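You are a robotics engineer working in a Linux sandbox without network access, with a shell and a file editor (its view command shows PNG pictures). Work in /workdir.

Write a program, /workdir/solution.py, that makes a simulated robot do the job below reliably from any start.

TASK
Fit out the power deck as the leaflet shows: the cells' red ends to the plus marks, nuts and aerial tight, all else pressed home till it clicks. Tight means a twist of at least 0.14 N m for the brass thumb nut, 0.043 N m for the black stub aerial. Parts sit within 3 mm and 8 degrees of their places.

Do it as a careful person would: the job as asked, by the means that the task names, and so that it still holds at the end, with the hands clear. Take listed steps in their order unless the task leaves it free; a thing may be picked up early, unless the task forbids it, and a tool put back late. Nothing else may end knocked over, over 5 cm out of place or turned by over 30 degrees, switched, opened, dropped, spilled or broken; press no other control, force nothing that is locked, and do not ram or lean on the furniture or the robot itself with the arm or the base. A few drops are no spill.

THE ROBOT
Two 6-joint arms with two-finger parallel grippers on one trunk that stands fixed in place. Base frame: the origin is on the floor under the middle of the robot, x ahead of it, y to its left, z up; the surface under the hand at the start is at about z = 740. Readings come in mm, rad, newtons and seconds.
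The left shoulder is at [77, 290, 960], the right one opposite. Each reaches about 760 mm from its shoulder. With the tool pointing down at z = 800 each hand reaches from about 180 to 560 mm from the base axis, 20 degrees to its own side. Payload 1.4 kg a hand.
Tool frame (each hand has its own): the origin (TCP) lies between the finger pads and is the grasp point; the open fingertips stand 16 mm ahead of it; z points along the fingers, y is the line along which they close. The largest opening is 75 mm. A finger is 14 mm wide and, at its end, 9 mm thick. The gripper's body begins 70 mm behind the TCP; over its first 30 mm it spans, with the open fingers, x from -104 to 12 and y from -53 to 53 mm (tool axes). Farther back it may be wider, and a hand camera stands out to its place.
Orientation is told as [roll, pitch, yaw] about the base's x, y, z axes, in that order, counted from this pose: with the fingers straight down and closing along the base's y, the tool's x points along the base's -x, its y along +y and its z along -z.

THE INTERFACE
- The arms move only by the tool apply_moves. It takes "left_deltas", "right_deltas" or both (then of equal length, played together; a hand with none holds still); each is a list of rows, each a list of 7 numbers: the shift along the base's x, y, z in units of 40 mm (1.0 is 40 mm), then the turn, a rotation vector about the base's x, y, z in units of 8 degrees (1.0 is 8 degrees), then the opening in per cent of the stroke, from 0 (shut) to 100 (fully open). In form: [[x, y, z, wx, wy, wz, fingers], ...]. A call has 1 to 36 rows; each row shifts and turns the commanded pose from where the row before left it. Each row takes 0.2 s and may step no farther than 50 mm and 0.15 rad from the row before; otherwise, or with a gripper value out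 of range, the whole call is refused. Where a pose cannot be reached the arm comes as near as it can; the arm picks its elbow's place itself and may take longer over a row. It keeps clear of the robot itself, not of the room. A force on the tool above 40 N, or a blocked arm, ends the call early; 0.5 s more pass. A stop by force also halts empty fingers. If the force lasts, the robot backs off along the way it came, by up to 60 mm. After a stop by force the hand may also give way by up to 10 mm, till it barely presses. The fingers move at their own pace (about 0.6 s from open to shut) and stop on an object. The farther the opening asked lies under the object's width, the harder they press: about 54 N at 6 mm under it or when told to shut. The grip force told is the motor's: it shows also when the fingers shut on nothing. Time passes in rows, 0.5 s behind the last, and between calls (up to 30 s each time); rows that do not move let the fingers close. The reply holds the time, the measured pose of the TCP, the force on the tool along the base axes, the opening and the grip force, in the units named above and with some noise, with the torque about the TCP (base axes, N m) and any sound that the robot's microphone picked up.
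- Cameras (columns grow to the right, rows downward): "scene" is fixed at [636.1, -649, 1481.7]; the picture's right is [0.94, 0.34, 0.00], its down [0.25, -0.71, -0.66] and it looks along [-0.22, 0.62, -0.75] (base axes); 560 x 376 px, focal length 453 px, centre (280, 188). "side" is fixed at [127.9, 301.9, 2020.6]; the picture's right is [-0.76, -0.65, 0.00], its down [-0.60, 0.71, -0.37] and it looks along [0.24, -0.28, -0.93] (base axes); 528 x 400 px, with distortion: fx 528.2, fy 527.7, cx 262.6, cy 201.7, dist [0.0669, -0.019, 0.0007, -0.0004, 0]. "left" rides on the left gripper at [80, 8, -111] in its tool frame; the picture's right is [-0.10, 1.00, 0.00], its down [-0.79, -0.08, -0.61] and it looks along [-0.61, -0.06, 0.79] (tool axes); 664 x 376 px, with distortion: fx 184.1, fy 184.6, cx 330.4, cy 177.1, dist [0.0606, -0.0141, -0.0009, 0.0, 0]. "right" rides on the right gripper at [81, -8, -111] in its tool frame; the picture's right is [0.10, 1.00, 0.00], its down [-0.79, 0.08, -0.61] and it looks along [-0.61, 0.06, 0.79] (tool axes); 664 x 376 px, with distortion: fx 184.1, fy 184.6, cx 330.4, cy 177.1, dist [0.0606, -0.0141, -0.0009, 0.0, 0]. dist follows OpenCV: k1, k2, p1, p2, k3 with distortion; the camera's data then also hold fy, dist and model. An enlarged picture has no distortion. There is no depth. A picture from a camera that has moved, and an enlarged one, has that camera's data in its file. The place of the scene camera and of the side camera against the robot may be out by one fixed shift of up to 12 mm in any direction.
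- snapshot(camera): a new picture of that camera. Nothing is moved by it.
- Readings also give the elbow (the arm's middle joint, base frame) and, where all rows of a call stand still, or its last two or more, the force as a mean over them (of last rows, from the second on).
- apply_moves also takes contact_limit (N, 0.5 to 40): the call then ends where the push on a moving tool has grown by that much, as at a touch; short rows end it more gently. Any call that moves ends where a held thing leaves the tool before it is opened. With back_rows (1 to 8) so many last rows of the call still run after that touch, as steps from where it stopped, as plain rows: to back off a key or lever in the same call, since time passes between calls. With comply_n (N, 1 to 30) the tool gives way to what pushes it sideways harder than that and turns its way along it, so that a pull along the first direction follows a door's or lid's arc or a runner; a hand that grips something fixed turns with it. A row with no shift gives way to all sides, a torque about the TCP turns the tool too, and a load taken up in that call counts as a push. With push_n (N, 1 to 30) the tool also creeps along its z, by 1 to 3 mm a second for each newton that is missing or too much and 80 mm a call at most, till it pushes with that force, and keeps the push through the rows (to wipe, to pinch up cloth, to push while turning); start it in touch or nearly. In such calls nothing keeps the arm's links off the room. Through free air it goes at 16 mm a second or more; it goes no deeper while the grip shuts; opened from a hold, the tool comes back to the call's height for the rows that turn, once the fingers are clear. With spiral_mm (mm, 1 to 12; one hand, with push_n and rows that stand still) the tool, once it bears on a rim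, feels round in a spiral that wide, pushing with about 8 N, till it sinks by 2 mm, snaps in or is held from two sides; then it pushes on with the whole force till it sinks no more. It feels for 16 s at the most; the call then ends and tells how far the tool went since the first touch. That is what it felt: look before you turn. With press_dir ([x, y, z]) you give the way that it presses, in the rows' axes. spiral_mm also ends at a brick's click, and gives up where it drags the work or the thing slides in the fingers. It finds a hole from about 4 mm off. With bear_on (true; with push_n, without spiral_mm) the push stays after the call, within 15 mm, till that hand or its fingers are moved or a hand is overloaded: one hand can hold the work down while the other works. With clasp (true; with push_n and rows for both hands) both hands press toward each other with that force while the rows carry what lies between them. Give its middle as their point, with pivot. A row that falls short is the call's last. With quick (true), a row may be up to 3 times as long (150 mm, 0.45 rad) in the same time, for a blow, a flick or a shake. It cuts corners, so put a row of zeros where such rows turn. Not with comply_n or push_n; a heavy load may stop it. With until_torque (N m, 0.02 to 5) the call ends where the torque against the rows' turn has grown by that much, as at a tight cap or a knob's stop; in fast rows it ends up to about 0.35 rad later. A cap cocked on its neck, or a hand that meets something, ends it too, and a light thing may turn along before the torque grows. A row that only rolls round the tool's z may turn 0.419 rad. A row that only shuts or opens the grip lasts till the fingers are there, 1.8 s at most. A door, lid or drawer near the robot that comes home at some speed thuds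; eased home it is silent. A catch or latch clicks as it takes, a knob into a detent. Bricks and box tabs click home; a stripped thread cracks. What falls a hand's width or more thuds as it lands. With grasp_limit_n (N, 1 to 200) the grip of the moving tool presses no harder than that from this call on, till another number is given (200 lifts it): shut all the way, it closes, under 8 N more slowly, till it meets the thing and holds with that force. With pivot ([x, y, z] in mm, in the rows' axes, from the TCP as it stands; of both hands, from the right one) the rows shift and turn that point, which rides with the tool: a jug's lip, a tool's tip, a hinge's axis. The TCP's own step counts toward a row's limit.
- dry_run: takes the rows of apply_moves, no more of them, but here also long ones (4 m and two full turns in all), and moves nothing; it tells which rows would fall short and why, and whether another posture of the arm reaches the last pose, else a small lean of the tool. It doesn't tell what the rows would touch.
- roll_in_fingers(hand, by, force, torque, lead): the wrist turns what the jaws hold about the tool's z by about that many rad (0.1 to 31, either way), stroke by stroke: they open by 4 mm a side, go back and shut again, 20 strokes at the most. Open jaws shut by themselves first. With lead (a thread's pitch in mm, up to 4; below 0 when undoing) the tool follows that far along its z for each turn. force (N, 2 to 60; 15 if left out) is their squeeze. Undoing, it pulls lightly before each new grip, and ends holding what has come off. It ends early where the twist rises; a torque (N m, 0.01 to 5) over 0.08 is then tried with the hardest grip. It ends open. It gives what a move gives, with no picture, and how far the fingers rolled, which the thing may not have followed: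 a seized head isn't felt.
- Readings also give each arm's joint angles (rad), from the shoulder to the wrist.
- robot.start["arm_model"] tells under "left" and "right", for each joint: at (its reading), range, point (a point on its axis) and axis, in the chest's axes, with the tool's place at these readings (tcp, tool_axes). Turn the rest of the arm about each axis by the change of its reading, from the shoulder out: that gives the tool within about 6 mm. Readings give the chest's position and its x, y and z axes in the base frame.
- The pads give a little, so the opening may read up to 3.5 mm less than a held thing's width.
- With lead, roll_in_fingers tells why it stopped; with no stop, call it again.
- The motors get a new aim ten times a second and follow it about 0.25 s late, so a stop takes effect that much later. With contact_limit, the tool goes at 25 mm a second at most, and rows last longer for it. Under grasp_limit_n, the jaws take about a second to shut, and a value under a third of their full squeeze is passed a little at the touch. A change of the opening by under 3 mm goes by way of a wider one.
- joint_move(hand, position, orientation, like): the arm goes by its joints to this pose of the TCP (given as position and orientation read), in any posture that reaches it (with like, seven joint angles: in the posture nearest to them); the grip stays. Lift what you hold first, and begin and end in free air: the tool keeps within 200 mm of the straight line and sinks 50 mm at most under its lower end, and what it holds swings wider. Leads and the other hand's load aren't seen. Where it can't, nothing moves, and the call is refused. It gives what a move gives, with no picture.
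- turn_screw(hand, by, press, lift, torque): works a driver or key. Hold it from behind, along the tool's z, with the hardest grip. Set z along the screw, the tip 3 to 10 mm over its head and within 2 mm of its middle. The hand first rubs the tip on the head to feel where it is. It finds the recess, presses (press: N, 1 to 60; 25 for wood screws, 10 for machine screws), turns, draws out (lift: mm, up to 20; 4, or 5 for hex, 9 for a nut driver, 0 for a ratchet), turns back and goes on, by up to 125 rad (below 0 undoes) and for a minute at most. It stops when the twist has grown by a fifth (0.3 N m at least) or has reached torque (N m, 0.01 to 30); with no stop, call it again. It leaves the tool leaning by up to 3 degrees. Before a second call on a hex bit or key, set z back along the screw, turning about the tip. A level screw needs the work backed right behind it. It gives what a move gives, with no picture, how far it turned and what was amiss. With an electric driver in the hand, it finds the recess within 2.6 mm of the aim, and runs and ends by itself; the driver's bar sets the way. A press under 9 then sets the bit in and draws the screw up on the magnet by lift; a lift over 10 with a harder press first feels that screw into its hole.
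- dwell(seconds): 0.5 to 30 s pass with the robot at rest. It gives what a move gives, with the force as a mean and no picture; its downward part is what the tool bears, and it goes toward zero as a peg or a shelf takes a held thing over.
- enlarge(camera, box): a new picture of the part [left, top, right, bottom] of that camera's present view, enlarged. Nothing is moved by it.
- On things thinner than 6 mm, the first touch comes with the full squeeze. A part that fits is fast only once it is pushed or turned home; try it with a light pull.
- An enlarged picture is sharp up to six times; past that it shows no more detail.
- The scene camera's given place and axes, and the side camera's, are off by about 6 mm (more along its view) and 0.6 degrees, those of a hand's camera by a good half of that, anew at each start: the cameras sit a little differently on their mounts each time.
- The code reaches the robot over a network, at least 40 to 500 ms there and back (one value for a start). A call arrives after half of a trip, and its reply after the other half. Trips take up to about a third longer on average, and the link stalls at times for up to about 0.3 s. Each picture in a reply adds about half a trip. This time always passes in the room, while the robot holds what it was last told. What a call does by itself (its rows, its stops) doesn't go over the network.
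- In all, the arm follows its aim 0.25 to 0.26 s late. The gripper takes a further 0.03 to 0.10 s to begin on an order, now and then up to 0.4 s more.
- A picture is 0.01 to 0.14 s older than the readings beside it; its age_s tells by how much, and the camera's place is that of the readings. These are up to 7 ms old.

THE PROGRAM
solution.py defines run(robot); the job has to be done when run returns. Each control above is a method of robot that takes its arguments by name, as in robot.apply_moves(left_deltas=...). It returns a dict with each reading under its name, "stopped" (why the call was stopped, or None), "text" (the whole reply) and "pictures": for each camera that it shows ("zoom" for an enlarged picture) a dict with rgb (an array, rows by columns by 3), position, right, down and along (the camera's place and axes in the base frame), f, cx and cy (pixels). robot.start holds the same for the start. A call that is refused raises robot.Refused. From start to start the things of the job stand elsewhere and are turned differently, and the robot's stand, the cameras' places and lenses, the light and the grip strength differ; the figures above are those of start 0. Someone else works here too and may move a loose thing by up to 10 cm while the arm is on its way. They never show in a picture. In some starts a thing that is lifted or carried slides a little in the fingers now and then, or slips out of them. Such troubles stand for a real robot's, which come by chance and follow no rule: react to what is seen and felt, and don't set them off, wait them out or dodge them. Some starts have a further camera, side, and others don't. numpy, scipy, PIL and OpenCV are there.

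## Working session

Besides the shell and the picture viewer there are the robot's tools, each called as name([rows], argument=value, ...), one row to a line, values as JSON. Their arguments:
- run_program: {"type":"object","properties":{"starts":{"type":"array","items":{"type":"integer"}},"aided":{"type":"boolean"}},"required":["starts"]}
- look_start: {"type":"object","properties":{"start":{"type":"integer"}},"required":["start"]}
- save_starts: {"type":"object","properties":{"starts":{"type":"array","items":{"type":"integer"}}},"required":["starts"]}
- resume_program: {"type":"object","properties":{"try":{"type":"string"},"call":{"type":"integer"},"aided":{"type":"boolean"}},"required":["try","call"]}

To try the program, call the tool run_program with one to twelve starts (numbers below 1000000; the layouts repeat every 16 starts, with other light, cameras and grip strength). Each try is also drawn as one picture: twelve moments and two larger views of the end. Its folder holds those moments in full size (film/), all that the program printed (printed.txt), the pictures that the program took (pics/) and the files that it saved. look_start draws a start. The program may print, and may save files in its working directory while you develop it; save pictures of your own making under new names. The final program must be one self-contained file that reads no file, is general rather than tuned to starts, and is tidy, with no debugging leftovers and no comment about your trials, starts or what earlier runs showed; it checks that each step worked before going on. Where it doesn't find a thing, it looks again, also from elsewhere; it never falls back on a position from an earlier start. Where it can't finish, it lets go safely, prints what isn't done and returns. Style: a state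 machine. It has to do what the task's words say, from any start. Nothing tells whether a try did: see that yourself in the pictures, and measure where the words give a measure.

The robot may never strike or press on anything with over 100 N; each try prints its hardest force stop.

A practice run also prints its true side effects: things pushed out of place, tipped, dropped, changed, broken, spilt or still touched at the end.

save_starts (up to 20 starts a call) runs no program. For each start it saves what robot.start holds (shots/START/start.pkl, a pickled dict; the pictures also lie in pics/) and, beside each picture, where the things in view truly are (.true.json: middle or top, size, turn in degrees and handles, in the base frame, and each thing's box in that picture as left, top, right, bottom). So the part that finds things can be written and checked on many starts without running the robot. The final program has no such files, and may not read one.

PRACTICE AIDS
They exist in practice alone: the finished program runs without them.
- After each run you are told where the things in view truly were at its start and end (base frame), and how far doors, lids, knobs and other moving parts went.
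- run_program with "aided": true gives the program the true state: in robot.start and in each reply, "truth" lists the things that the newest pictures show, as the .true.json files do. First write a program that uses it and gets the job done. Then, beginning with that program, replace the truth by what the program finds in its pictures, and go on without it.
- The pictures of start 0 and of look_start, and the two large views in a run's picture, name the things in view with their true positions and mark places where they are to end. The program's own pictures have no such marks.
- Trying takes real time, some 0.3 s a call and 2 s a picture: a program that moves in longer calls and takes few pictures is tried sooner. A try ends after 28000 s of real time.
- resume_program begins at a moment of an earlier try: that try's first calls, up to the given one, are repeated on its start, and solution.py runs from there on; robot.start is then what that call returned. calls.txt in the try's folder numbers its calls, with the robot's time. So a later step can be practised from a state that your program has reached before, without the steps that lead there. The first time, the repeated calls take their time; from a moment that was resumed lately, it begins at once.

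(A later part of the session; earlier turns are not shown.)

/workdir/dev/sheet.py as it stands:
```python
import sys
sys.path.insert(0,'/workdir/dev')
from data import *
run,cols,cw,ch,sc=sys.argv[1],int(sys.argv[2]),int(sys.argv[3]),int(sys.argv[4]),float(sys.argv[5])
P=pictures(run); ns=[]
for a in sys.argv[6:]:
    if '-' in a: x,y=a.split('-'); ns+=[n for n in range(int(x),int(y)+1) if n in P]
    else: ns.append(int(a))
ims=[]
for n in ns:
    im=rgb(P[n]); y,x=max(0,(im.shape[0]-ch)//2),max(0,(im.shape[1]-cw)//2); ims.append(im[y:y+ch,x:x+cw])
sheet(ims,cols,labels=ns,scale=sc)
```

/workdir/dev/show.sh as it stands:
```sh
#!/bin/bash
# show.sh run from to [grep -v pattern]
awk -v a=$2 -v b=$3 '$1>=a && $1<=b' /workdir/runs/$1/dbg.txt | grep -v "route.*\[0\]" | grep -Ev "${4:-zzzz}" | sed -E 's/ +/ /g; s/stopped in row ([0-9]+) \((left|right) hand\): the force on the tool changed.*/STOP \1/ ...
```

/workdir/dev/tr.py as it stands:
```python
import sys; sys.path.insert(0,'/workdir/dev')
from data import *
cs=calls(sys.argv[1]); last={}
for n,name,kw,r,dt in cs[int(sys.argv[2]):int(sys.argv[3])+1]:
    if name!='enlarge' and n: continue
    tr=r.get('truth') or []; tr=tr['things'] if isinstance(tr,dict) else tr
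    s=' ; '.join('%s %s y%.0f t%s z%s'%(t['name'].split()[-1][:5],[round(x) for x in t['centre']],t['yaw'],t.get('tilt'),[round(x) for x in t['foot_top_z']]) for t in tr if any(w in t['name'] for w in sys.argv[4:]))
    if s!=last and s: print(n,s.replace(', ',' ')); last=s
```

View /workdir/pics/m.png

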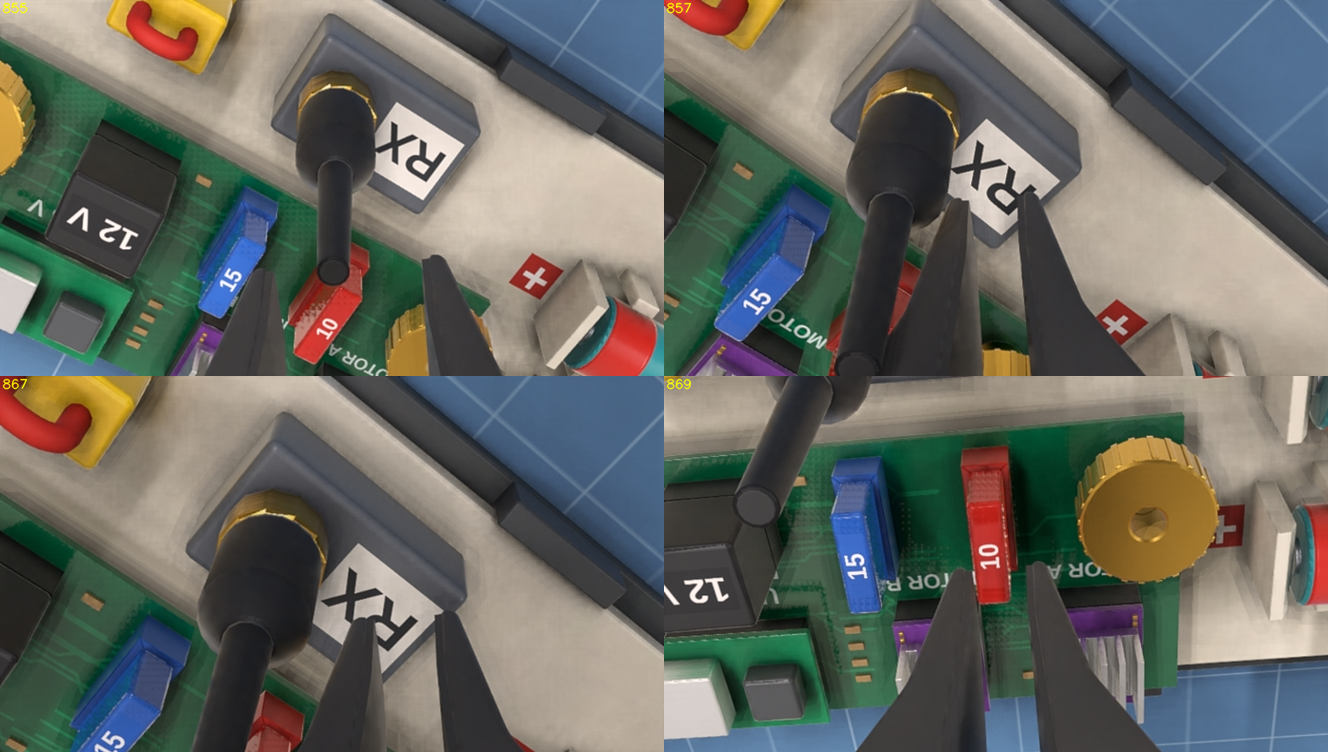

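```bash
cd /workdir && export OPENBLAS_NUM_THREADS=1 && cat src/j_plan.py
```

```text
# ---------------------------------------------------------------------------
# Planning: which hand takes a part, and how; and where it is put down on the way, if it must be
# ---------------------------------------------------------------------------

RELEASE_PLAY = 2.5
STANDOFF = pose([0, 0, -34])
SLANTS = np.radians([(3.75 * k, lean) for k in range(-48, 48) for lean in ((0,) if k % 2 else (0, -8, 8, -15, 15))
                     if k % 2 == 0 or 8 < abs(k) < 16])


class Grasp:
    """The tool's pose in a part's frame as the fingers close, and once the part has settled between them.

    A `rough` one will hold the part, but there is no telling just how.
    """

    def __init__(self, tool, held, width, opening, tilt, cost, rough=False):
        self.tool, self.held, self.width, self.opening = tool, held, width, opening
        self.tilt, self.cost, self.rough = tilt, cost, rough


def place_pads(kind, pinch, turn, opening, up):
    """Where the tool, turned so, best lies on a pinch, and the cost of that."""
    axis, middle, size = pinch
    grid = np.insert(np.mgrid[-3:4, -3:4].reshape(2, -1).T / 7, axis, 0, axis=1) * size
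    half = np.eye(3)[axis] * size / 2 * (kind is not CELL)
    faces = np.array([grid + half, grid - half]) @ turn
    xs, zs = np.arange(-9, 9.1, 1.5), np.arange(2, 20, 0.5)
    offsets = np.stack(np.meshgrid(xs, 0, zs, indexing='ij'), -1).reshape(-1, 3)
    covered = (np.abs(faces[..., 0] + xs[:, None, None, None]) < 7) & (faces[..., 2] + zs[:, None, None] < 16)
    covered = covered.reshape(-1, *faces.shape[:2])
    face = size.prod() / size[axis]
    share = np.minimum(1, covered.mean(2).min(1) * face / min(face, 120))
    off_middle = np.linalg.norm(covered.sum(1) @ grid[:, :2] / np.maximum(covered.sum((1, 2)), 1)[:, None], axis=1)
    places = middle - offsets @ turn.T
    tips = np.vstack([solid.rings.reshape(-1, 3) for solid in gripper(opening).solids[:4]]) @ turn.T
    spare = places @ up + (tips @ up).min() - kind.lowest(pose(turn=np.array([up] * 3)))
    if turn[2, 2] < 0:
        spare = np.minimum(spare, places[:, 2] + tips[:16, 2].min() - kind.floor)
    costs = 3 * (1 - share) ** 2 + 0.03 * off_middle ** 2 + 0.15 * np.maximum(0, 2.5 - spare) + 0.002 * (offsets[:, 0] ** 2 + 16 - offsets[:, 2])
    costs[(spare < 0.7) | (share < 0.15)] = np.inf
    return places[costs.argmin()], costs.min()


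@functools.lru_cache(None)
def grasps(kind, up):
    """The ways to grip a part whose own axes have `up` pointing away from the table."""
    up, found = unit(up), []
    for rank, pinch in enumerate(kind.pinches):
        axis, middle, size = pinch
        for sign, (tilt, lean) in itertools.product((1, -1), SLANTS):
            closing = sign * np.eye(3)[axis]
            square = rot(closing * tilt) @ np.c_[np.cross(closing, [0, 0, -1]), closing, [0, 0, -1]]
            turn = square @ rot_x(lean)
            if turn[:, 2] @ up > -0.5 or abs(turn[:, 1] @ up) > 0.4 or (lean and not kind.fold):
                continue
            for play, penalty in ((5.5, 0), (3, 0.5)):
                opening = round(size[axis] * math.cos(lean) + size[2] * abs(math.sin(lean)) + 2 * play)
                place, cost = place_pads(kind, pinch, turn, opening, up)
                tool = pose(place, turn)
                if cost < math.inf and gripper(opening).distance(apply(inv(tool), kind.shape.cloud[::2])).min() > 0.2:
                    held = pose(middle + square @ turn.T @ (place - middle), square)
                    cost += penalty + 0.2 * rank + (lean / ((14 if kind is CELL else 8) * DEG)) ** 2
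                    found.append(Grasp(tool, held, size[axis], opening, abs(tilt), cost))
    return sorted(found, key=lambda grasp: grasp.cost)


def grasps_at(kind, where):
    """Every (grasp, pose of the part) for a part that lies so; a round part may be thought of as turned."""
    poses = [where @ symmetry for symmetry in kind.symmetries[:12]] if not kind.fold else [where]
    return [(grasp, other) for other in poses for grasp in grasps(kind, tuple(np.round(other[2, :3] * 25).astype(int)))]


def rough_grasps_at(kind, where):
    """The same for grips that only serve to shift the part: at any heading, and anywhere along it."""
    points, found = apply(where, kind.shape.cloud), []
    foot, top = points[:, 2].min(), points[:, 2].max()
    offsets = [offset for offset in range(-36, 37, 12) if abs(offset) < kind.radius - 10]
    for yaw, tilt, offset in itertools.product(np.radians(range(0, 360, 15)), np.radians([0, 15, -15, 30, -30, 45]), offsets):
        turn = rot_z(yaw) @ rot_y(-tilt) @ TOOL_DOWN
        tool = pose(apply(where, kind.middle) + rot_z(yaw) @ [offset, 0, 0] - 13 * turn[:, 2], turn)
        tool[2, 3] += foot + max(1.2, 0.2 * (top - foot)) - apply(tool, gripper(20).corners)[:, 2].min()
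        x, y, z = apply(inv(tool), points).T
        y = y[(np.abs(x) < 7) & (z < 16)]
        if len(y) < 8 or not 5 < np.ptp(y) < 60:
            continue
        tool, skew = inv(where) @ tool @ pose([0, (y.min() + y.max()) / 2, 0]), math.acos(min(1, np.abs(turn[:, 1] @ where[:3, :3]).max()))
        for play, penalty in ((5.5, 0), (3, 0.5)):
            opening = round(np.ptp(y) + 2 * play)
            if gripper(opening).distance(apply(inv(tool), kind.shape.cloud[::2])).min() > 0.2:
                cost = 1.5 + penalty + (tilt / (40 * DEG)) ** 2 + (skew / (35 * DEG)) ** 2 + (offset / 30) ** 2
                found.append((Grasp(tool, tool, np.ptp(y), opening, abs(tilt), cost, rough=True), where))
    return found


def table_cost(tool, opening, table=TABLE_Z):
    """How awkward a pose of the tool is on account of the table alone."""
    corners = gripper(opening).corners
    heights = apply(tool, corners)[:, 2] - table
    body = heights[corners[:, 2] < -20].min()
    return 2 * max(0, 1 - body / 15) ** 2 if body > 3 and heights.min() > -3 else math.inf


@functools.lru_cache(4096)
def releasing(kind, posture, grasp):
    """The cost and the pose of letting a part go so that it ends in a posture. It may lean, if it will fall that way."""
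    rest = min((posture.rest @ symmetry for symmetry in kind.symmetries), key=lambda rest: (rest @ grasp.held)[2, 2])
    axis = unit(np.cross((rest @ grasp.held)[:3, 2], DOWN) + 1e-9)
    points = (kind.shape.corners - kind.centre_of_mass) @ rest[:3, :3].T
    depth = -points[:, 2].min()
    tipping = math.atan2((points[points[:, 2] < 0.7 - depth] @ np.cross(DOWN, axis)).max(), depth)
    options = []
    for lean in np.linspace(0, max(0, tipping - 12 * DEG), 4):
        where = pose(turn=rot(axis * lean)) @ rest
        where[2, 3] -= kind.lowest(where)
        drop = max(0, 0.5 - apply(where @ grasp.held, gripper(round(grasp.width)).corners)[:, 2].min())
        where[2, 3] += drop
        tool = where @ grasp.held
        cost = (lean / (30 * DEG)) ** 2 + (drop / 2.5) ** 2 + 3 * (1 + tool[2, 2]) + table_cost(tool, grasp.opening, 0)
        options.append((cost if drop < 7 else math.inf, where))
    return min(options, key=lambda option: option[0])


def hinge(tool):
    """The point of a fuse about which it turns between the pads, for this pose of the tool in its frame."""
    face = np.array([(x, 0, z) for x in np.linspace(-2.5, 2.5, 6) for z in np.linspace(7.9, 19.4, 12)])
    x, _, z = apply(inv(tool), face).T
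    return np.average(face, axis=0, weights=((np.abs(x) < 7) & (z < 16)) + 1e-3) + [0, 0, 1]


def slant_of(tool):
    """By how much the fingers lean across a fuse: positive where they point to its +x."""
    return math.atan2(tool[0, 2], -tool[2, 2])


def pivoted(tool, by):
    """The tool's pose in a fuse's frame once that has turned so far toward the fingers' line."""
    return turned_about(hinge(tool), rot_y(by * np.sign(slant_of(tool)))) @ tool


class Stroke:
    """A push of a fuse's blades against a wall. It leans by `lean` as they touch, and swings about their tips."""

    def __init__(self, wall, lean, tool):
        self.wall, self.lean = wall, lean
        self.angle = min(abs(slant_of(tool)), lean)
        facing = wall @ pose(turn=rot_z(0 if slant_of(tool) > 0 else math.pi))
        self.tools = [facing @ pose(turn=rot_y((lean - by) * np.sign(slant_of(tool)))) @ pivoted(tool, by)
                      for by in np.linspace(0, self.angle, 7)]
        self.after = pivoted(tool, self.angle)


class Move:
    """One hand takes a part, thought of as lying at `start`, and brings it to `goal`: a seat or a place on the table.

    A fuse may need a `stroke` on the way. On the table, the part is to end in the posture with the number `rank`.
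    """

    def __init__(self, cost, hand=None, grasp=None, start=None, goal=None, seat=None, stroke=None, rank=None):
        self.cost, self.hand, self.grasp, self.start = cost, hand, grasp, start
        self.goal, self.seat, self.stroke, self.rank = goal, seat, stroke, rank


class Planner:
    """Weighs the ways to bring a thing to one of some seats.

    `mishaps` are (hand, tool pose) that did not work out, and `puts` the ranks of the postures that the part has been
    put down in so far. The fingers keep `least_room` mm from what is known.
    """

    STAGING = 3.0

    def __init__(self, bench, hands, thing, seats, mishaps, puts, least_room):
        self.bench, self.hands, self.thing, self.kind, self.seats = bench, hands, thing, thing.kind, seats
        self.mishaps, self.puts, self.least_room = mishaps, puts, least_room
        self.obstacles, self.known_costs = bench.obstacles(without=thing), {}

    def cost(self, hand, tool, opening, shut=None):
        """How awkward it is to have the tool at this pose, and to close it to `shut` there."""
        key = hand, opening, np.round(tool * 50).astype(int).tobytes()
        if key not in self.known_costs:
            self.known_costs[key] = math.inf
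            cost = table_cost(tool, opening)
            margin = min(hand.model.margin(tool), 0.3) if cost < math.inf else -1
            if margin > 0.04 and hand.model.margin(shifted(tool, [0, 0, 35])) > 0.02:
                known, unknown = self.obstacles.clearance(gripper(opening), tool, 12)
                if shut and known < 6:
                    known = min(known, self.obstacles.clearance(gripper(round(shut)), tool, 12)[0])
                if known > self.least_room:
                    cost += 2 * max(0, 1 - margin / 0.25) ** 2 + 3 * max(0, 1 - known / 4) ** 2 + 3 * (1 - unknown / 12) ** 2
                    cost += sum(2.5 * math.exp(-apart(tool, other) / 40) for whose, other in self.mishaps if whose is hand)
                    self.known_costs[key] = cost
        return self.known_costs[key]

    def stroke(self, hand, tool):
        """The cost of standing up a fuse that is held so, and the best stroke to begin with."""
        best = math.inf, None
        for lean in np.radians([25, 15, 35, 45]):
            model = Stroke(np.eye(4), lean, tool)
            extra = 1 + (lean / (55 * DEG)) ** 2 + 1.5 * (slant_of(model.after) / (14 * DEG)) ** 2
            for wall in WALLS:
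                cost, wall = extra + 0.3 * (wall[2, 3] + 3), self.bench.deck @ wall
                for tool_there in model.tools[::3]:
                    cost += 0.5 * self.cost(hand, wall @ tool_there, 18) if cost < best[0] else 0
                if cost < best[0] and hand.model.margin(shifted(wall @ model.tools[-1], -12 * wall[:3, 0])) > 0.02:
                    best = cost, Stroke(wall, lean, tool)
        return best

    def entering(self, hand, held, width):
        """The best move that seats a part held so."""
        tilt, opening, best = math.acos(np.clip(-held[2, 2], -1, 1)), round(width + 2 * RELEASE_PLAY), Move(math.inf)
        if tilt < (25 if self.kind in FUSES else 60 if self.kind.fold else 7) * DEG:
            for seat, symmetry in itertools.product(self.seats, self.kind.symmetries):
                goal = self.bench.goal(seat) @ symmetry
                cost = (tilt / (25 * DEG)) ** 2 + self.cost(hand, goal @ held, opening) + self.strain(hand, goal @ held, seat)
                if cost < best.cost:
                    best = Move(cost, goal=goal, seat=seat)
        return best

    def seating(self, hand, grasp):
        """The best move that seats a part held so, with a stroke on the way if that is better."""
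        best = self.entering(hand, grasp.held, grasp.width)
        if self.kind in FUSES and 8 * DEG < grasp.tilt < 95 * DEG:
            upright = self.entering(hand, pivoted(grasp.held, abs(slant_of(grasp.held))), grasp.width)
            if upright.cost + 1 < best.cost:
                cost, upright.stroke = self.stroke(hand, grasp.held)
                upright.cost += cost
                best = min(best, upright, key=lambda move: move.cost)
        return best

    def strain(self, hand, tool, seat):
        """A part that is screwed on wants the wrist near the middle of its range, and room to turn it."""
        if not self.kind.thread:
            return 0.0
        if min(hand.model.margin(shifted(tool, by)) for by in (0, self.bench.beside(seat) + [0, 0, 30])) < 0.02:
            return math.inf
        cramped = sum(hand.model.margin(tool @ pose(turn=rot_z(roll))) < 0.1 for roll in (-1.5, -0.8, 0.8, 1.5))
        return 0.3 * hand.model.joints(tool, np.zeros(6))[5] ** 2 + 0.6 * cramped

    def picks(self, ways=grasps_at):
        """Every way to take up the part, cheapest first. The camera should have the part in sight on the way."""
        moves = [Move(grasp.cost + self.cost(hand, start @ grasp.tool, grasp.opening, grasp.width), hand, grasp, start)
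                 for grasp, start in ways(self.kind, self.thing.pose) for hand in self.hands]
        moves = [move for move in moves if move.cost < math.inf]
        for move in moves:
            camera = move.start @ move.grasp.tool @ STANDOFF @ move.hand.model.mount
            move.cost += 4 * self.bench.hidden_share(self.thing, camera[:3, 3]) ** 2
        return sorted(moves, key=lambda move: move.cost)

    def direct(self, picks):
        """The best move that takes the part straight to a seat."""
        best = Move(math.inf)
        for pick in picks:
            if pick.cost >= best.cost:
                break
            end = self.seating(pick.hand, pick.grasp)
            if pick.cost + end.cost < best.cost:
                best = Move(pick.cost + end.cost, pick.hand, pick.grasp, pick.start, end.goal, end.seat, end.stroke)
        return best

    def free_spots(self):
        """Poses on the mat, spread round the deck, where there is room to put the part down; and how cramped each is."""
        bench = self.bench
        mat = ndimage.binary_closing(bench.mat, iterations=4)
        taken = (bench.ceiling > 0) | (~mat & (mat.sum() > 1500))
        cells = np.round(apply(inv(bench.deck), self.obstacles.known)[:, :2] / bench.STEP).astype(int) + bench.MIDDLE
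        taken[tuple(np.clip(cells, 0, np.array(taken.shape) - 1).T)] = True
        room = ndimage.distance_transform_edt(~ndimage.binary_closing(ndimage.binary_opening(taken, np.ones((2, 2))))) * bench.STEP
        room -= norm(np.ptp(apply(self.thing.pose, self.kind.shape.corners), axis=0)[:2]) / 2
        worth = np.minimum(room, 40) - 0.08 * np.linalg.norm(bench.places - bench.deck[:3, 3], axis=2)
        worth[(room < 6) | (bench.places[..., 0] < 230)] = -np.inf
        spots = []
        while len(spots) < 14 and worth.max() > -np.inf:
            best = np.unravel_index(worth.argmax(), worth.shape)
            spots.append((bench.places[best], max(0, 1 - room[best] / 25)))
            worth[np.linalg.norm(bench.places - bench.places[best], axis=2) < 55] = -np.inf
        return [(pose(spot, rot_z(k * math.pi / 6)), cramped) for spot, cramped in spots for k in range(12)]

    def putting(self, pick, goal):
        """How awkward it is to let go of the part at this pose."""
        return self.cost(pick.hand, goal @ pick.grasp.held, round(pick.grasp.width + 2 * RELEASE_PLAY) + 2)

    def onward(self, hand, grasp, posture):
        """The cost from a grip on a part that lay so: of seating it or, roughly, of turning it further first."""
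        kind = self.kind
        turns = [self.STAGING + releasing(kind, other, grasp)[0] + 4 + 7 * kind.turns_left(other)
                 for other in kind.postures if kind.turns_left(other) < kind.turns_left(posture) - 0.2]
        return min([self.seating(hand, grasp).cost, *turns])

    def staged(self, picks, rank, best):
        """The first move of the best plan that puts the part down in a posture and grips it anew, if that beats `best`."""
        posture, firsts = self.kind.postures[rank], {}
        base = self.STAGING + len(self.puts) + 2.5 * self.puts.count(rank)
        for pick in (pick for pick in picks if base + pick.cost < best.cost):
            firsts.setdefault((pick.hand, np.round(pick.grasp.held[:3, :3], 2).tobytes()), pick)
        firsts = [(base + pick.cost + cost, pick, where) for pick in firsts.values()
                  for cost, where in [releasing(self.kind, posture, pick.grasp)]]
        firsts = sorted((first for first in firsts if first[0] < best.cost), key=lambda first: first[0])[:60]
        onward = functools.cache(lambda hand, grasp: grasp.cost + self.onward(hand, grasp, posture))
        seconds = [(onward(hand, grasp), hand, grasp, start)
                   for grasp, start in grasps_at(self.kind, posture.rest) if firsts and grasp.cost < 3.5 for hand in self.hands]
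        seconds = sorted((second for second in seconds if second[0] < math.inf), key=lambda second: second[0])[:60]
        for place, cramped in self.free_spots if seconds else ():
            then = math.inf
            for cost, hand, grasp, start in seconds:
                if cost >= then or firsts[0][0] + cramped + cost >= best.cost:
                    break
                then = min(then, cost + self.cost(hand, place @ start @ grasp.tool, grasp.opening))
            for cost, pick, where in firsts:
                if cost + cramped + then >= best.cost:
                    break
                cost += cramped + then + self.putting(pick, place @ where)
                if cost < best.cost:
                    best = Move(cost, pick.hand, pick.grasp, pick.start, place @ where, rank=rank)
        return best

    def by_table(self, picks, best):
        """The same for any posture that is no worse than the present one."""
        kind = self.kind
        for rank in np.argsort([kind.turns_left(posture) for posture in kind.postures]):
            if kind.turns_left(kind.postures[rank]) < kind.turns_left(self.thing.posture) + 0.2:
                best = self.staged(picks, rank, best)
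        return best

    def fetching(self):
        """The first move of the best plan for a part that lies loose. If all are awkward, rough grips count too."""
        picks = self.picks()
        best = self.by_table(picks, self.direct(picks))
        return self.by_table(self.picks(rough_grasps_at), best) if best.cost > 7 + len(self.puts) else best

    def riddance(self, pick):
        """A move that only puts the part down somewhere free, as near to one of its postures as can be."""
        kind, best = self.kind, Move(math.inf)
        hanging = kind.posture(TOOL_DOWN @ pick.grasp.held[:3, :3].T)
        for rank, posture in enumerate([*kind.postures, hanging]):
            effort, where = releasing(kind, posture, pick.grasp)
            effort += 10 if posture is hanging else 3 * kind.turns_left(posture)
            for place, cramped in self.free_spots:
                cost = effort + cramped + (self.putting(pick, place @ where) if effort + cramped < best.cost else 0)
                if cost < best.cost:
                    best = Move(cost, pick.hand, pick.grasp, pick.start, place @ where, rank=rank)
        return best
```

```bash
cd /workdir && export OPENBLAS_NUM_THREADS=1 && W=210 dev/show.sh 024_start283 565 729 'sight|route|stroke |see |observe.*\[\]' | head -90; python3 dev/tr.py 024_start283 560 730 driver | cut -c1-200
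```

```text
565 result driver 0.9 [-0.16 -0.44 0.73] [-0.37 0.64 -0.04] True
565 == choose t 1104.5 cpu 200
567 observe right [ 5.33 96. 1.43] [('blue fuse', 0.93), ('relay', 0.84), ('arming link', 0.79), ('driver', 0.31), ('driver', 0.31)]
569 observe right [-27.88 14.57 16.24] [('driver', 0.86), ('blue fuse', 0.84)]
569 == choose t 1117.6 cpu 210
571 observe right [ 9.82 95.83 1.55] [('blue fuse', 0.94), ('driver', 0.87), ('relay', 0.84), ('arming link', 0.7), ('driver', 0.3)]
571 plan driver right tilt 105.0 cost 4.64 seat None width 13.9 [14.1 0. 6.22] 0.3 rank 3 up [-0. 0.96 -0.3 ] 
573 close 0.8 0.86 [-1.12 0.79 0.62 2.49 1. 1.3 ] lowest 0.38
582 pick miss [-0.37 0.56 2.39] touch True True gap 14.7 [0.39 0.25 0.05]
584 == choose t 1147.7 cpu 220
586 observe right [ 8.43 95.18 1.33] [('blue fuse', 0.92), ('driver', 0.87), ('relay', 0.86), ('arming link', 0.74)]
586 plan driver right tilt 97.5 cost 5.05 seat None width 13.9 [-12.98 -0. 9.09] 0.3 rank 3 up [-0.01 0.95 -0.31] 
588 close 0.75 0.85 [-0.85 0.21 -1.77 -1.82 -1.8 1.37] lowest -1.48
597 pick miss [0.04 0.95 0.34] touch False False gap 14.8 [-0.35 -0.06 0.8 ]
599 == choose t 1175.8 cpu 229
601 observe right [ 9.59 95.24 -0.23] [('blue fuse', 0.93), ('driver', 0.87), ('relay', 0.86), ('arming link', 0.74)]
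601 plan driver left tilt 120.0 cost 5.21 seat None width 13.9 [12.64 0. 4.2 ] 0.3 rank 3 up [-0.01 0.95 -0.31] 
604 close 0.84 0.89 [-0.88 -0.05 0.09 1.77 0.89 0.96] lowest -0.1
615 pick miss [ 1.83 -0.12 2.14] touch True True gap 14.2 [ 2.73 -1.64 1.14]
617 == choose t 1209.3 cpu 235
619 observe left [ 9.84 94.93 0.88] [('blue fuse', 0.98), ('relay', 0.96), ('driver', 0.93), ('red fuse', 0.92), ('relay', 0.39)]
619 plan driver right tilt 82.5 cost 6.36 seat None width 13.9 [-18.98 0. 15.41] 0.3 rank 3 up [-0. -0.94 -0.34] 
622 close 0.77 0.9 [-1.45 1.66 -2.57 -2. -1.2 -5.67] lowest -1.71
633 pick miss [-0.67 -0.77 0.46] touch True True gap 12.6 [0.62 0.27 0.19]
636 held 0.6 0.81 [ 0.03 -0.09 -1.26 0. 0. 0.35] 12.6 False
640 down -0.3
643 == choose t 1256.1 cpu 245
645 observe right [120.84 114.24 1.92] [('blue fuse', 0.95), ('driver', 0.71)]
645 plan driver right tilt 15.0 cost 1.25 seat [-14. 14. 1.7] width 13.9 [-3.78 -0. 28.6 ] 0.3 rank None up [0. 0.93 0.37] 
647 close 0.16 0.43 [ 7.34 0.83 10.88 -0.37 0.59 4.59] lowest 11.18
647 rivals [np.float64(0.34), np.float64(0.21), np.float64(0.24)]
647 == choose t 1264.1 cpu 251
649 observe right [117.66 115.82 2.42] [('blue fuse', 0.94), ('driver', 0.46)]
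651 observe right [120. 115. -9.] [('arming link', 0.87), ('driver', 0.52)]
653 observe right [110. 5. -9.] [('driver', 0.51), ('relay', 0.3)]
655 observe right [118.6 114.23 2.53] [('blue fuse', 0.96), ('driver', 0.53)]
657 observe right [60. 10. -9.] [('driver', 0.53), ('driver', 0.47)]
659 observe right [117.9 115.14 2.6 ] [('blue fuse', 0.96), ('driver', 0.5)]
661 observe right [65. 10. -9.] [('driver', 0.49), ('driver', 0.46)]
663 observe right [117.95 114.94 2.61] [('blue fuse', 0.96), ('driver', 0.51)]
665 observe right [275. 40. -9.] [('red fuse', 0.94), ('aerial', 0.86)]
670 observe left [-140. 10. -9.] [('blue fuse', 0.95)]
677 observe right [-95. 0. -9.] [('receiver', 0.95), ('blue fuse', 0.9)]
679 observe right [130. 360. -9.] [('relay', 0.91), ('arming link', 0.86)]
681 observe right [-95. 5. -9.] [('receiver', 0.95), ('blue fuse', 0.89)]
693 observe right [ 450. -120. -9.] [('relay', 0.36)]
702 == choose t 1452.0 cpu 344
705 observe right [117.12 116.03 2.63] [('arming link', 0.85), ('driver', 0.41)]
705 plan driver left tilt 0.0 cost 1.5 seat [-14. 14. 1.7] width 13.9 [ 0. 0. 28.6] 0.3 rank None up [0. 0. 1.] 
708 close 0.13 0.52 [18.97 9.92 7.35 1.34 1.62 12.41] lowest 30.11
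708 rivals [np.float32(0.08), np.float64(0.15)]
708 == choose t 1478.5 cpu 358
710 observe left [-28.17 -14.62 24.05] [('blue fuse', 1.0), ('red fuse', 0.87)]
710 plan driver right tilt 0.0 cost 1.55 seat [-14. 14. 1.7] width 13.9 [ 0. 0. 28.6] 0.3 rank None up [0. 0. 1.] 
713 close 0.046290454 0.38 [-7.81 0.13 -1.7 -2.59 -2.22 13.38] lowest 20.85
713 rivals [np.float32(0.08), np.float32(0.06)]
713 == choose t 1502.4 cpu 370
715 observe right [-28.17 -14.62 24.05] [('blue fuse', 0.93)]
715 plan driver right tilt 15.0 cost 2.03 seat [-14. 14. 1.7] width 13.9 [-3.78 -0. 28.6 ] 0.3 rank None up [-0. 0. 1.] 
717 close 0.06687959 0.48 [ 1.91 10.2 1.78 1.6 -1.67 12.91] lowest 24.52
717 rivals [np.float32(0.07), np.float32(0.06)]
717 == choose t 1523.3 cpu 380
719 observe right [-28.17 -14.62 24.05] [('blue fuse', 0.91)]
719 plan driver left tilt 0.0 cost 2.46 seat [-14. 14. 1.7] width 13.9 [ 0. -2.03 30.96] 0.3 rank None up [-0. -0. 1.] 
722 close 0.08810454 0.58 [ 11. -13.77 4.91 -5.01 0.05 13.13] lowest 27.49
722 rivals [np.float64(0.06), np.float64(0.09)]
722 == choose t 1550.3 cpu 392
724 observe left [-28.17 -14.62 24.05] [('blue fuse', 1.0), ('red fuse', 0.86)]
724 plan driver right tilt 0.0 cost 2.57 seat [-14. 14. 1.7] width 13.9 [-0. 2.03 30.96] 0.3 rank None up [-0. 0. 1.] 
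727 close 0.11 0.47 [-5.16 6.66 4.94 3.41 -6.19 10.61] lowest 26.88
727 rivals [np.float64(0.05), np.float64(0.12)]
727 == choose t 1576.4 cpu 403
729 observe right [-28.17 -14.62 24.05] [('blue fuse', 0.89)]
729 GIVE UP many tries
729 == choose t 1585.4 cpu 405
565 drive [426 -20 750] y31 t110 z[736 764] ; drive [362 -12 769] y-90 t0 z[759 779]
601 drive [425 -20 750] y30 t110 z[736 764] ; drive [362 -12 769] y-90 t0 z[759 779]
636 drive [445 -128 771] y-29 t73 z[758 785] ; drive [362 -12 769] y-90 t0 z[759 779]
645 drive [445 -128 751] y-29 t66 z[737 765] ; drive [362 -12 769] y-90 t0 z[759 779]
```

```bash
cd /workdir && export OPENBLAS_NUM_THREADS=1 && cat dev/rp.py; python3 dev/sheet.py 024_start283 2 664 376 1.0 636 645 647 649 705 708; sed -n 40,76p src/e_kit.py; sed -n 157,232p src/e_kit.py
```

```text
# replay an observation: rp.py run:call ... -> pics/m.png
exec(open('/workdir/dev/st.py').read()); import os
def read_log(run,L={}):
    if run not in L:
        L[run]=[]
        with open(f'/workdir/runs/{run}/log.pkl','rb') as f:
            while True:
                try: L[run].append(pickle.load(f))
                except EOFError: break
    return L[run]
def ready(run,call):
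    s=[s for s in states(run) if s[0]<call][-1]; job=_load(None,s[3])[0]; L=read_log(run)
    for n,name,kw,r,dt in L[s[0]+1:call]:
        if name=='apply_moves':
            h=[h for h in job.hands if h.side+'_deltas' in kw][0]; h.note(r)
    h=[h for h in job.hands if h.side==L[call][2]['camera']][0]; p=picture_at(run,call,h.balance); h.look=lambda *a:p
    return job,h,p
if __name__=='__main__':
    ims=[]
    for a in sys.argv[1:]:
        run,call=a.split(':'); job,h,p=ready(run,int(call)); b=job.bench
        v=b.view(h,None,0); post=[(k,q) for k,q in job.postures if b.loose_count(k)]
        ms=[Match(v,t) for t in v.candidates(post)]
        for m in ms: m.rate(v.explained); print('  ',m.thing.kind.name,apply(inv(b.deck),m.thing.middle).round(),'score %.2f agree %.2f like %.2f q %.2f'%(m.fit.score,m.agreement,m.likeness,m.thing.quality),m.fit.count,'support %.0f'%m.fit.support)
        ims.append(overlay(p,[(m.thing.kind.shape,m.fit.pose) for m in ms if m.thing.quality>.3],None,1))
        ims[-1][v.mat&(np.indices(v.mat.shape).sum(0)%8==0)]=255
    cv2.imwrite('/workdir/pics/m.png',np.vstack([np.hstack((ims+[ims[0]*0])[i:i+2]) for i in range(0,len(ims),2)])[:,:,::-1])


def nut_solids():
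    return [cylinder(0, 0, 22.2, 9.3, 17.7, BRASS, 0.4, sides=32), cylinder(0, 0, 10.8, 0, 9.8, BRASS, 0.4),
            spot(0, 0, 5.8, 17.7, BLACK, 0.7)]


def cell_solids():
    lying = pose([0, 0, 9], rot_y(90 * DEG))
    return [s.placed(lying) for s in (cylinder(0, 0, 18, -32.4, 30.6, TEAL, 0.4, sides=32),
                                      cylinder(0, 0, 18.1, 19.4, 30.5, RED, sides=32, crease=1),
                                      cylinder(0, 0, 6, 29.6, 32.4, STEEL, sides=12, trust=0.3))]


def clamp_solids():
    return [box(0, 0, 16, 94, 0, 10.6, ORANGE, 0.7)]


def charger_solids():
    return [box(0, 0, 22, 12, 0, 7.4, BLACK), box(0, 0, 31.8, 21.9, 7.4, 8.8, GREEN),
            box(9.45, 0, 14.7, 13.9, 8.8, 16.1, STEEL, 0.6), box(-8, 0, 10, 10, 8.8, 15.5, SLATE, 1.5)]


def driver_solids():
    return [box(0, 0, 10, 16, 0, 7.4, BLACK), box(0, 0, 16, 21.9, 7.4, 8.8, PURPLE),
            box(0, 0, 13.9, 13.9, 8.8, 9.6, STEEL, trust=0.4),
            *[box(i * 3.2, 0, 1.1, 13.9, 9.3, 19.9, STEEL, trust=0.6) for i in range(-2, 3)]]


def relay_solids():
    return [box(0, 0, 12, 10, 0, 7.5, BLACK), box(0, 0, 17.8, 15.8, 7.2, 25, BLACK, 0.9)]


def fuse_solids(colour):
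    return [box(0, 0, 5.4, 18.9, 7.5, 19.9, colour, 0.6), *[box(0, y, 0.8, 5, 0, 7.8, STEEL) for y in (-4.75, 4.75)]]


        self.bounds = box(*self.middle[:2], *(high - low)[:2], low[2], high[2], GREY)
        self.symmetries = [pose(turn=rot_z(k * 2 * math.pi / (fold or 24))) for k in range(fold or 24)]
        self.usual = self.posture(np.eye(3) if lying is None else lying, raised)
        self.at_rest = self.posture(np.eye(3)) if raised else self.usual

    @property
    def clicks(self):
        return self is not BOARD and not self.thread

    def lowest(self, where):
        return min(apply(where, solid.rings)[..., 2].min() - solid.rounding for solid in self.shape.solids)

    def posture(self, turn, raised=0.0):
        rest = pose(-turn @ self.middle, turn)
        rest[2, 3] += raised - self.lowest(rest)
        fold = self.fold if abs(turn[2, 2]) > 0.99 else 1
        count = math.ceil(max(24, 1.25 * self.radius) / fold) if fold else 1
        return Posture(self.shape, rest, np.arange(count) * 2 * math.pi / count / (fold or 1))

    def turns_left(self, posture):
        """How many quarter turns lie between a posture and the proper one."""
        nearest = max(self.at_rest.rest[2, :3] @ symmetry[:3, :3] @ posture.rest[2, :3] for symmetry in self.symmetries)
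        return math.acos(np.clip(nearest, -1, 1)) / (math.pi / 2)

    def centre_of_mass(self):
        points = [solid.rings.reshape(-1, 3) for solid in self.shape.solids]
        return np.average([p.mean(0) for p in points], axis=0, weights=[spatial.ConvexHull(p).volume for p in points])

    def postures(self):
        """The ways in which the part can come to rest on the table, the proper one first."""
        faces = spatial.ConvexHull(self.shape.corners - self.centre_of_mass).equations
        faces = faces[np.argsort(-faces[:, 3])]
        stable = ((faces[:, :3] * -faces[:, 3:]) @ faces[:, :3].T + faces[:, 3] < 1e-3).all(1) & (faces[:, 3] > 2.2 * faces[0, 3])
        found = [self.at_rest]
        for up in -faces[stable & (self is not CELL), :3]:
            up = up if self.fold else np.array([norm(up[:2]), 0, up[2]])
            up = up if len(self.shape.solids) > 1 else np.abs(up)
            if all(other.rest[2, :3] @ turn[:3, :3] @ up < math.cos(12 * DEG) for other in found for turn in self.symmetries):
                found.append(self.posture(rot_y(-math.acos(np.clip(up[2], -1, 1))) @ rot_z(-math.atan2(up[1], up[0]))))
        return found


class Thread:
    """How a part is screwed down: the width that the fingers close on, the height of their tips above its seat, their
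    squeeze in newtons as the threads meet and for the last turn, and the twist in N m that is asked for."""

    def __init__(self, width, height, starting_grip, final_grip, tight):
        self.width, self.height, self.starting_grip, self.final_grip, self.tight = width, height, starting_grip, final_grip, tight


class Seat:
    """Where a part belongs: on the deck itself, or on the part in another seat. `beside` is a free spot as high."""

    def __init__(self, kind, place, on=None, beside=(0, 0, 0)):
        self.kind, self.pose, self.on, self.beside = kind, pose(place), on, beside


X, Y = 0, 1
DECK = Kind('deck', deck_solids(), 1)
STAND = Kind('stand', stand_solids(), 1)
STAND_BASE = Shape(stand_solids()[:1])
REST = Kind('board rest', rest_solids(), 2)
BOARD = Kind('board', board_solids(), 1, [(Y, (22, -1, 5.2), (17, 47.3, 7)), (X, (-29, 14, 5.2), (45.7, 21, 7))], 1.7, 8.5, 2.5,
             button=(-4, -16, 8.7), raised=10)
NUT = Kind('thumb nut', nut_solids(), 0, [(Y, (0, 0, 13.5), (5, 22.2, 8.4))], 10.3, 6.8, 6.1,
           thread=Thread(22.2, 11.8, 12, 200, 0.14))
CELL = Kind('cell', cell_solids(), 1, [(Y, (0, 0, 9), (16, 18, 9))], 2, 15.5)
CLAMP = Kind('clamp', clamp_solids(), 2, [(X, (0, 0, 5.3), (16, 16, 10))], 0.5, 5.8)
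CHARGER = Kind('charger', charger_solids(), 1, [(Y, (7, 0, 12.4), (10, 13.9, 7)), (X, (1.9, 0, 12.2), (29.8, 9, 6.4))], 8.8)
DRIVER = Kind('driver', driver_solids(), 2, [(axis, (0, 0, 14.6), (13.9, 13.9, 10.5)) for axis in (X, Y)], 10.5)
RELAY = Kind('relay', relay_solids(), 2, [(axis, (0, 0, 16), (17.8, 15.8, 17)) for axis in (X, Y)], 8)
FUSES = RED_FUSE, BLUE_FUSE = [
    Kind(name, fuse_solids(colour), 2, [(Y, (0, 0, 13.7), (5.4, 18.9, 12.4))], 4, lying=rot_y(90 * DEG))
    for name, colour in (('red fuse', RED), ('blue fuse', BLUE))]
```

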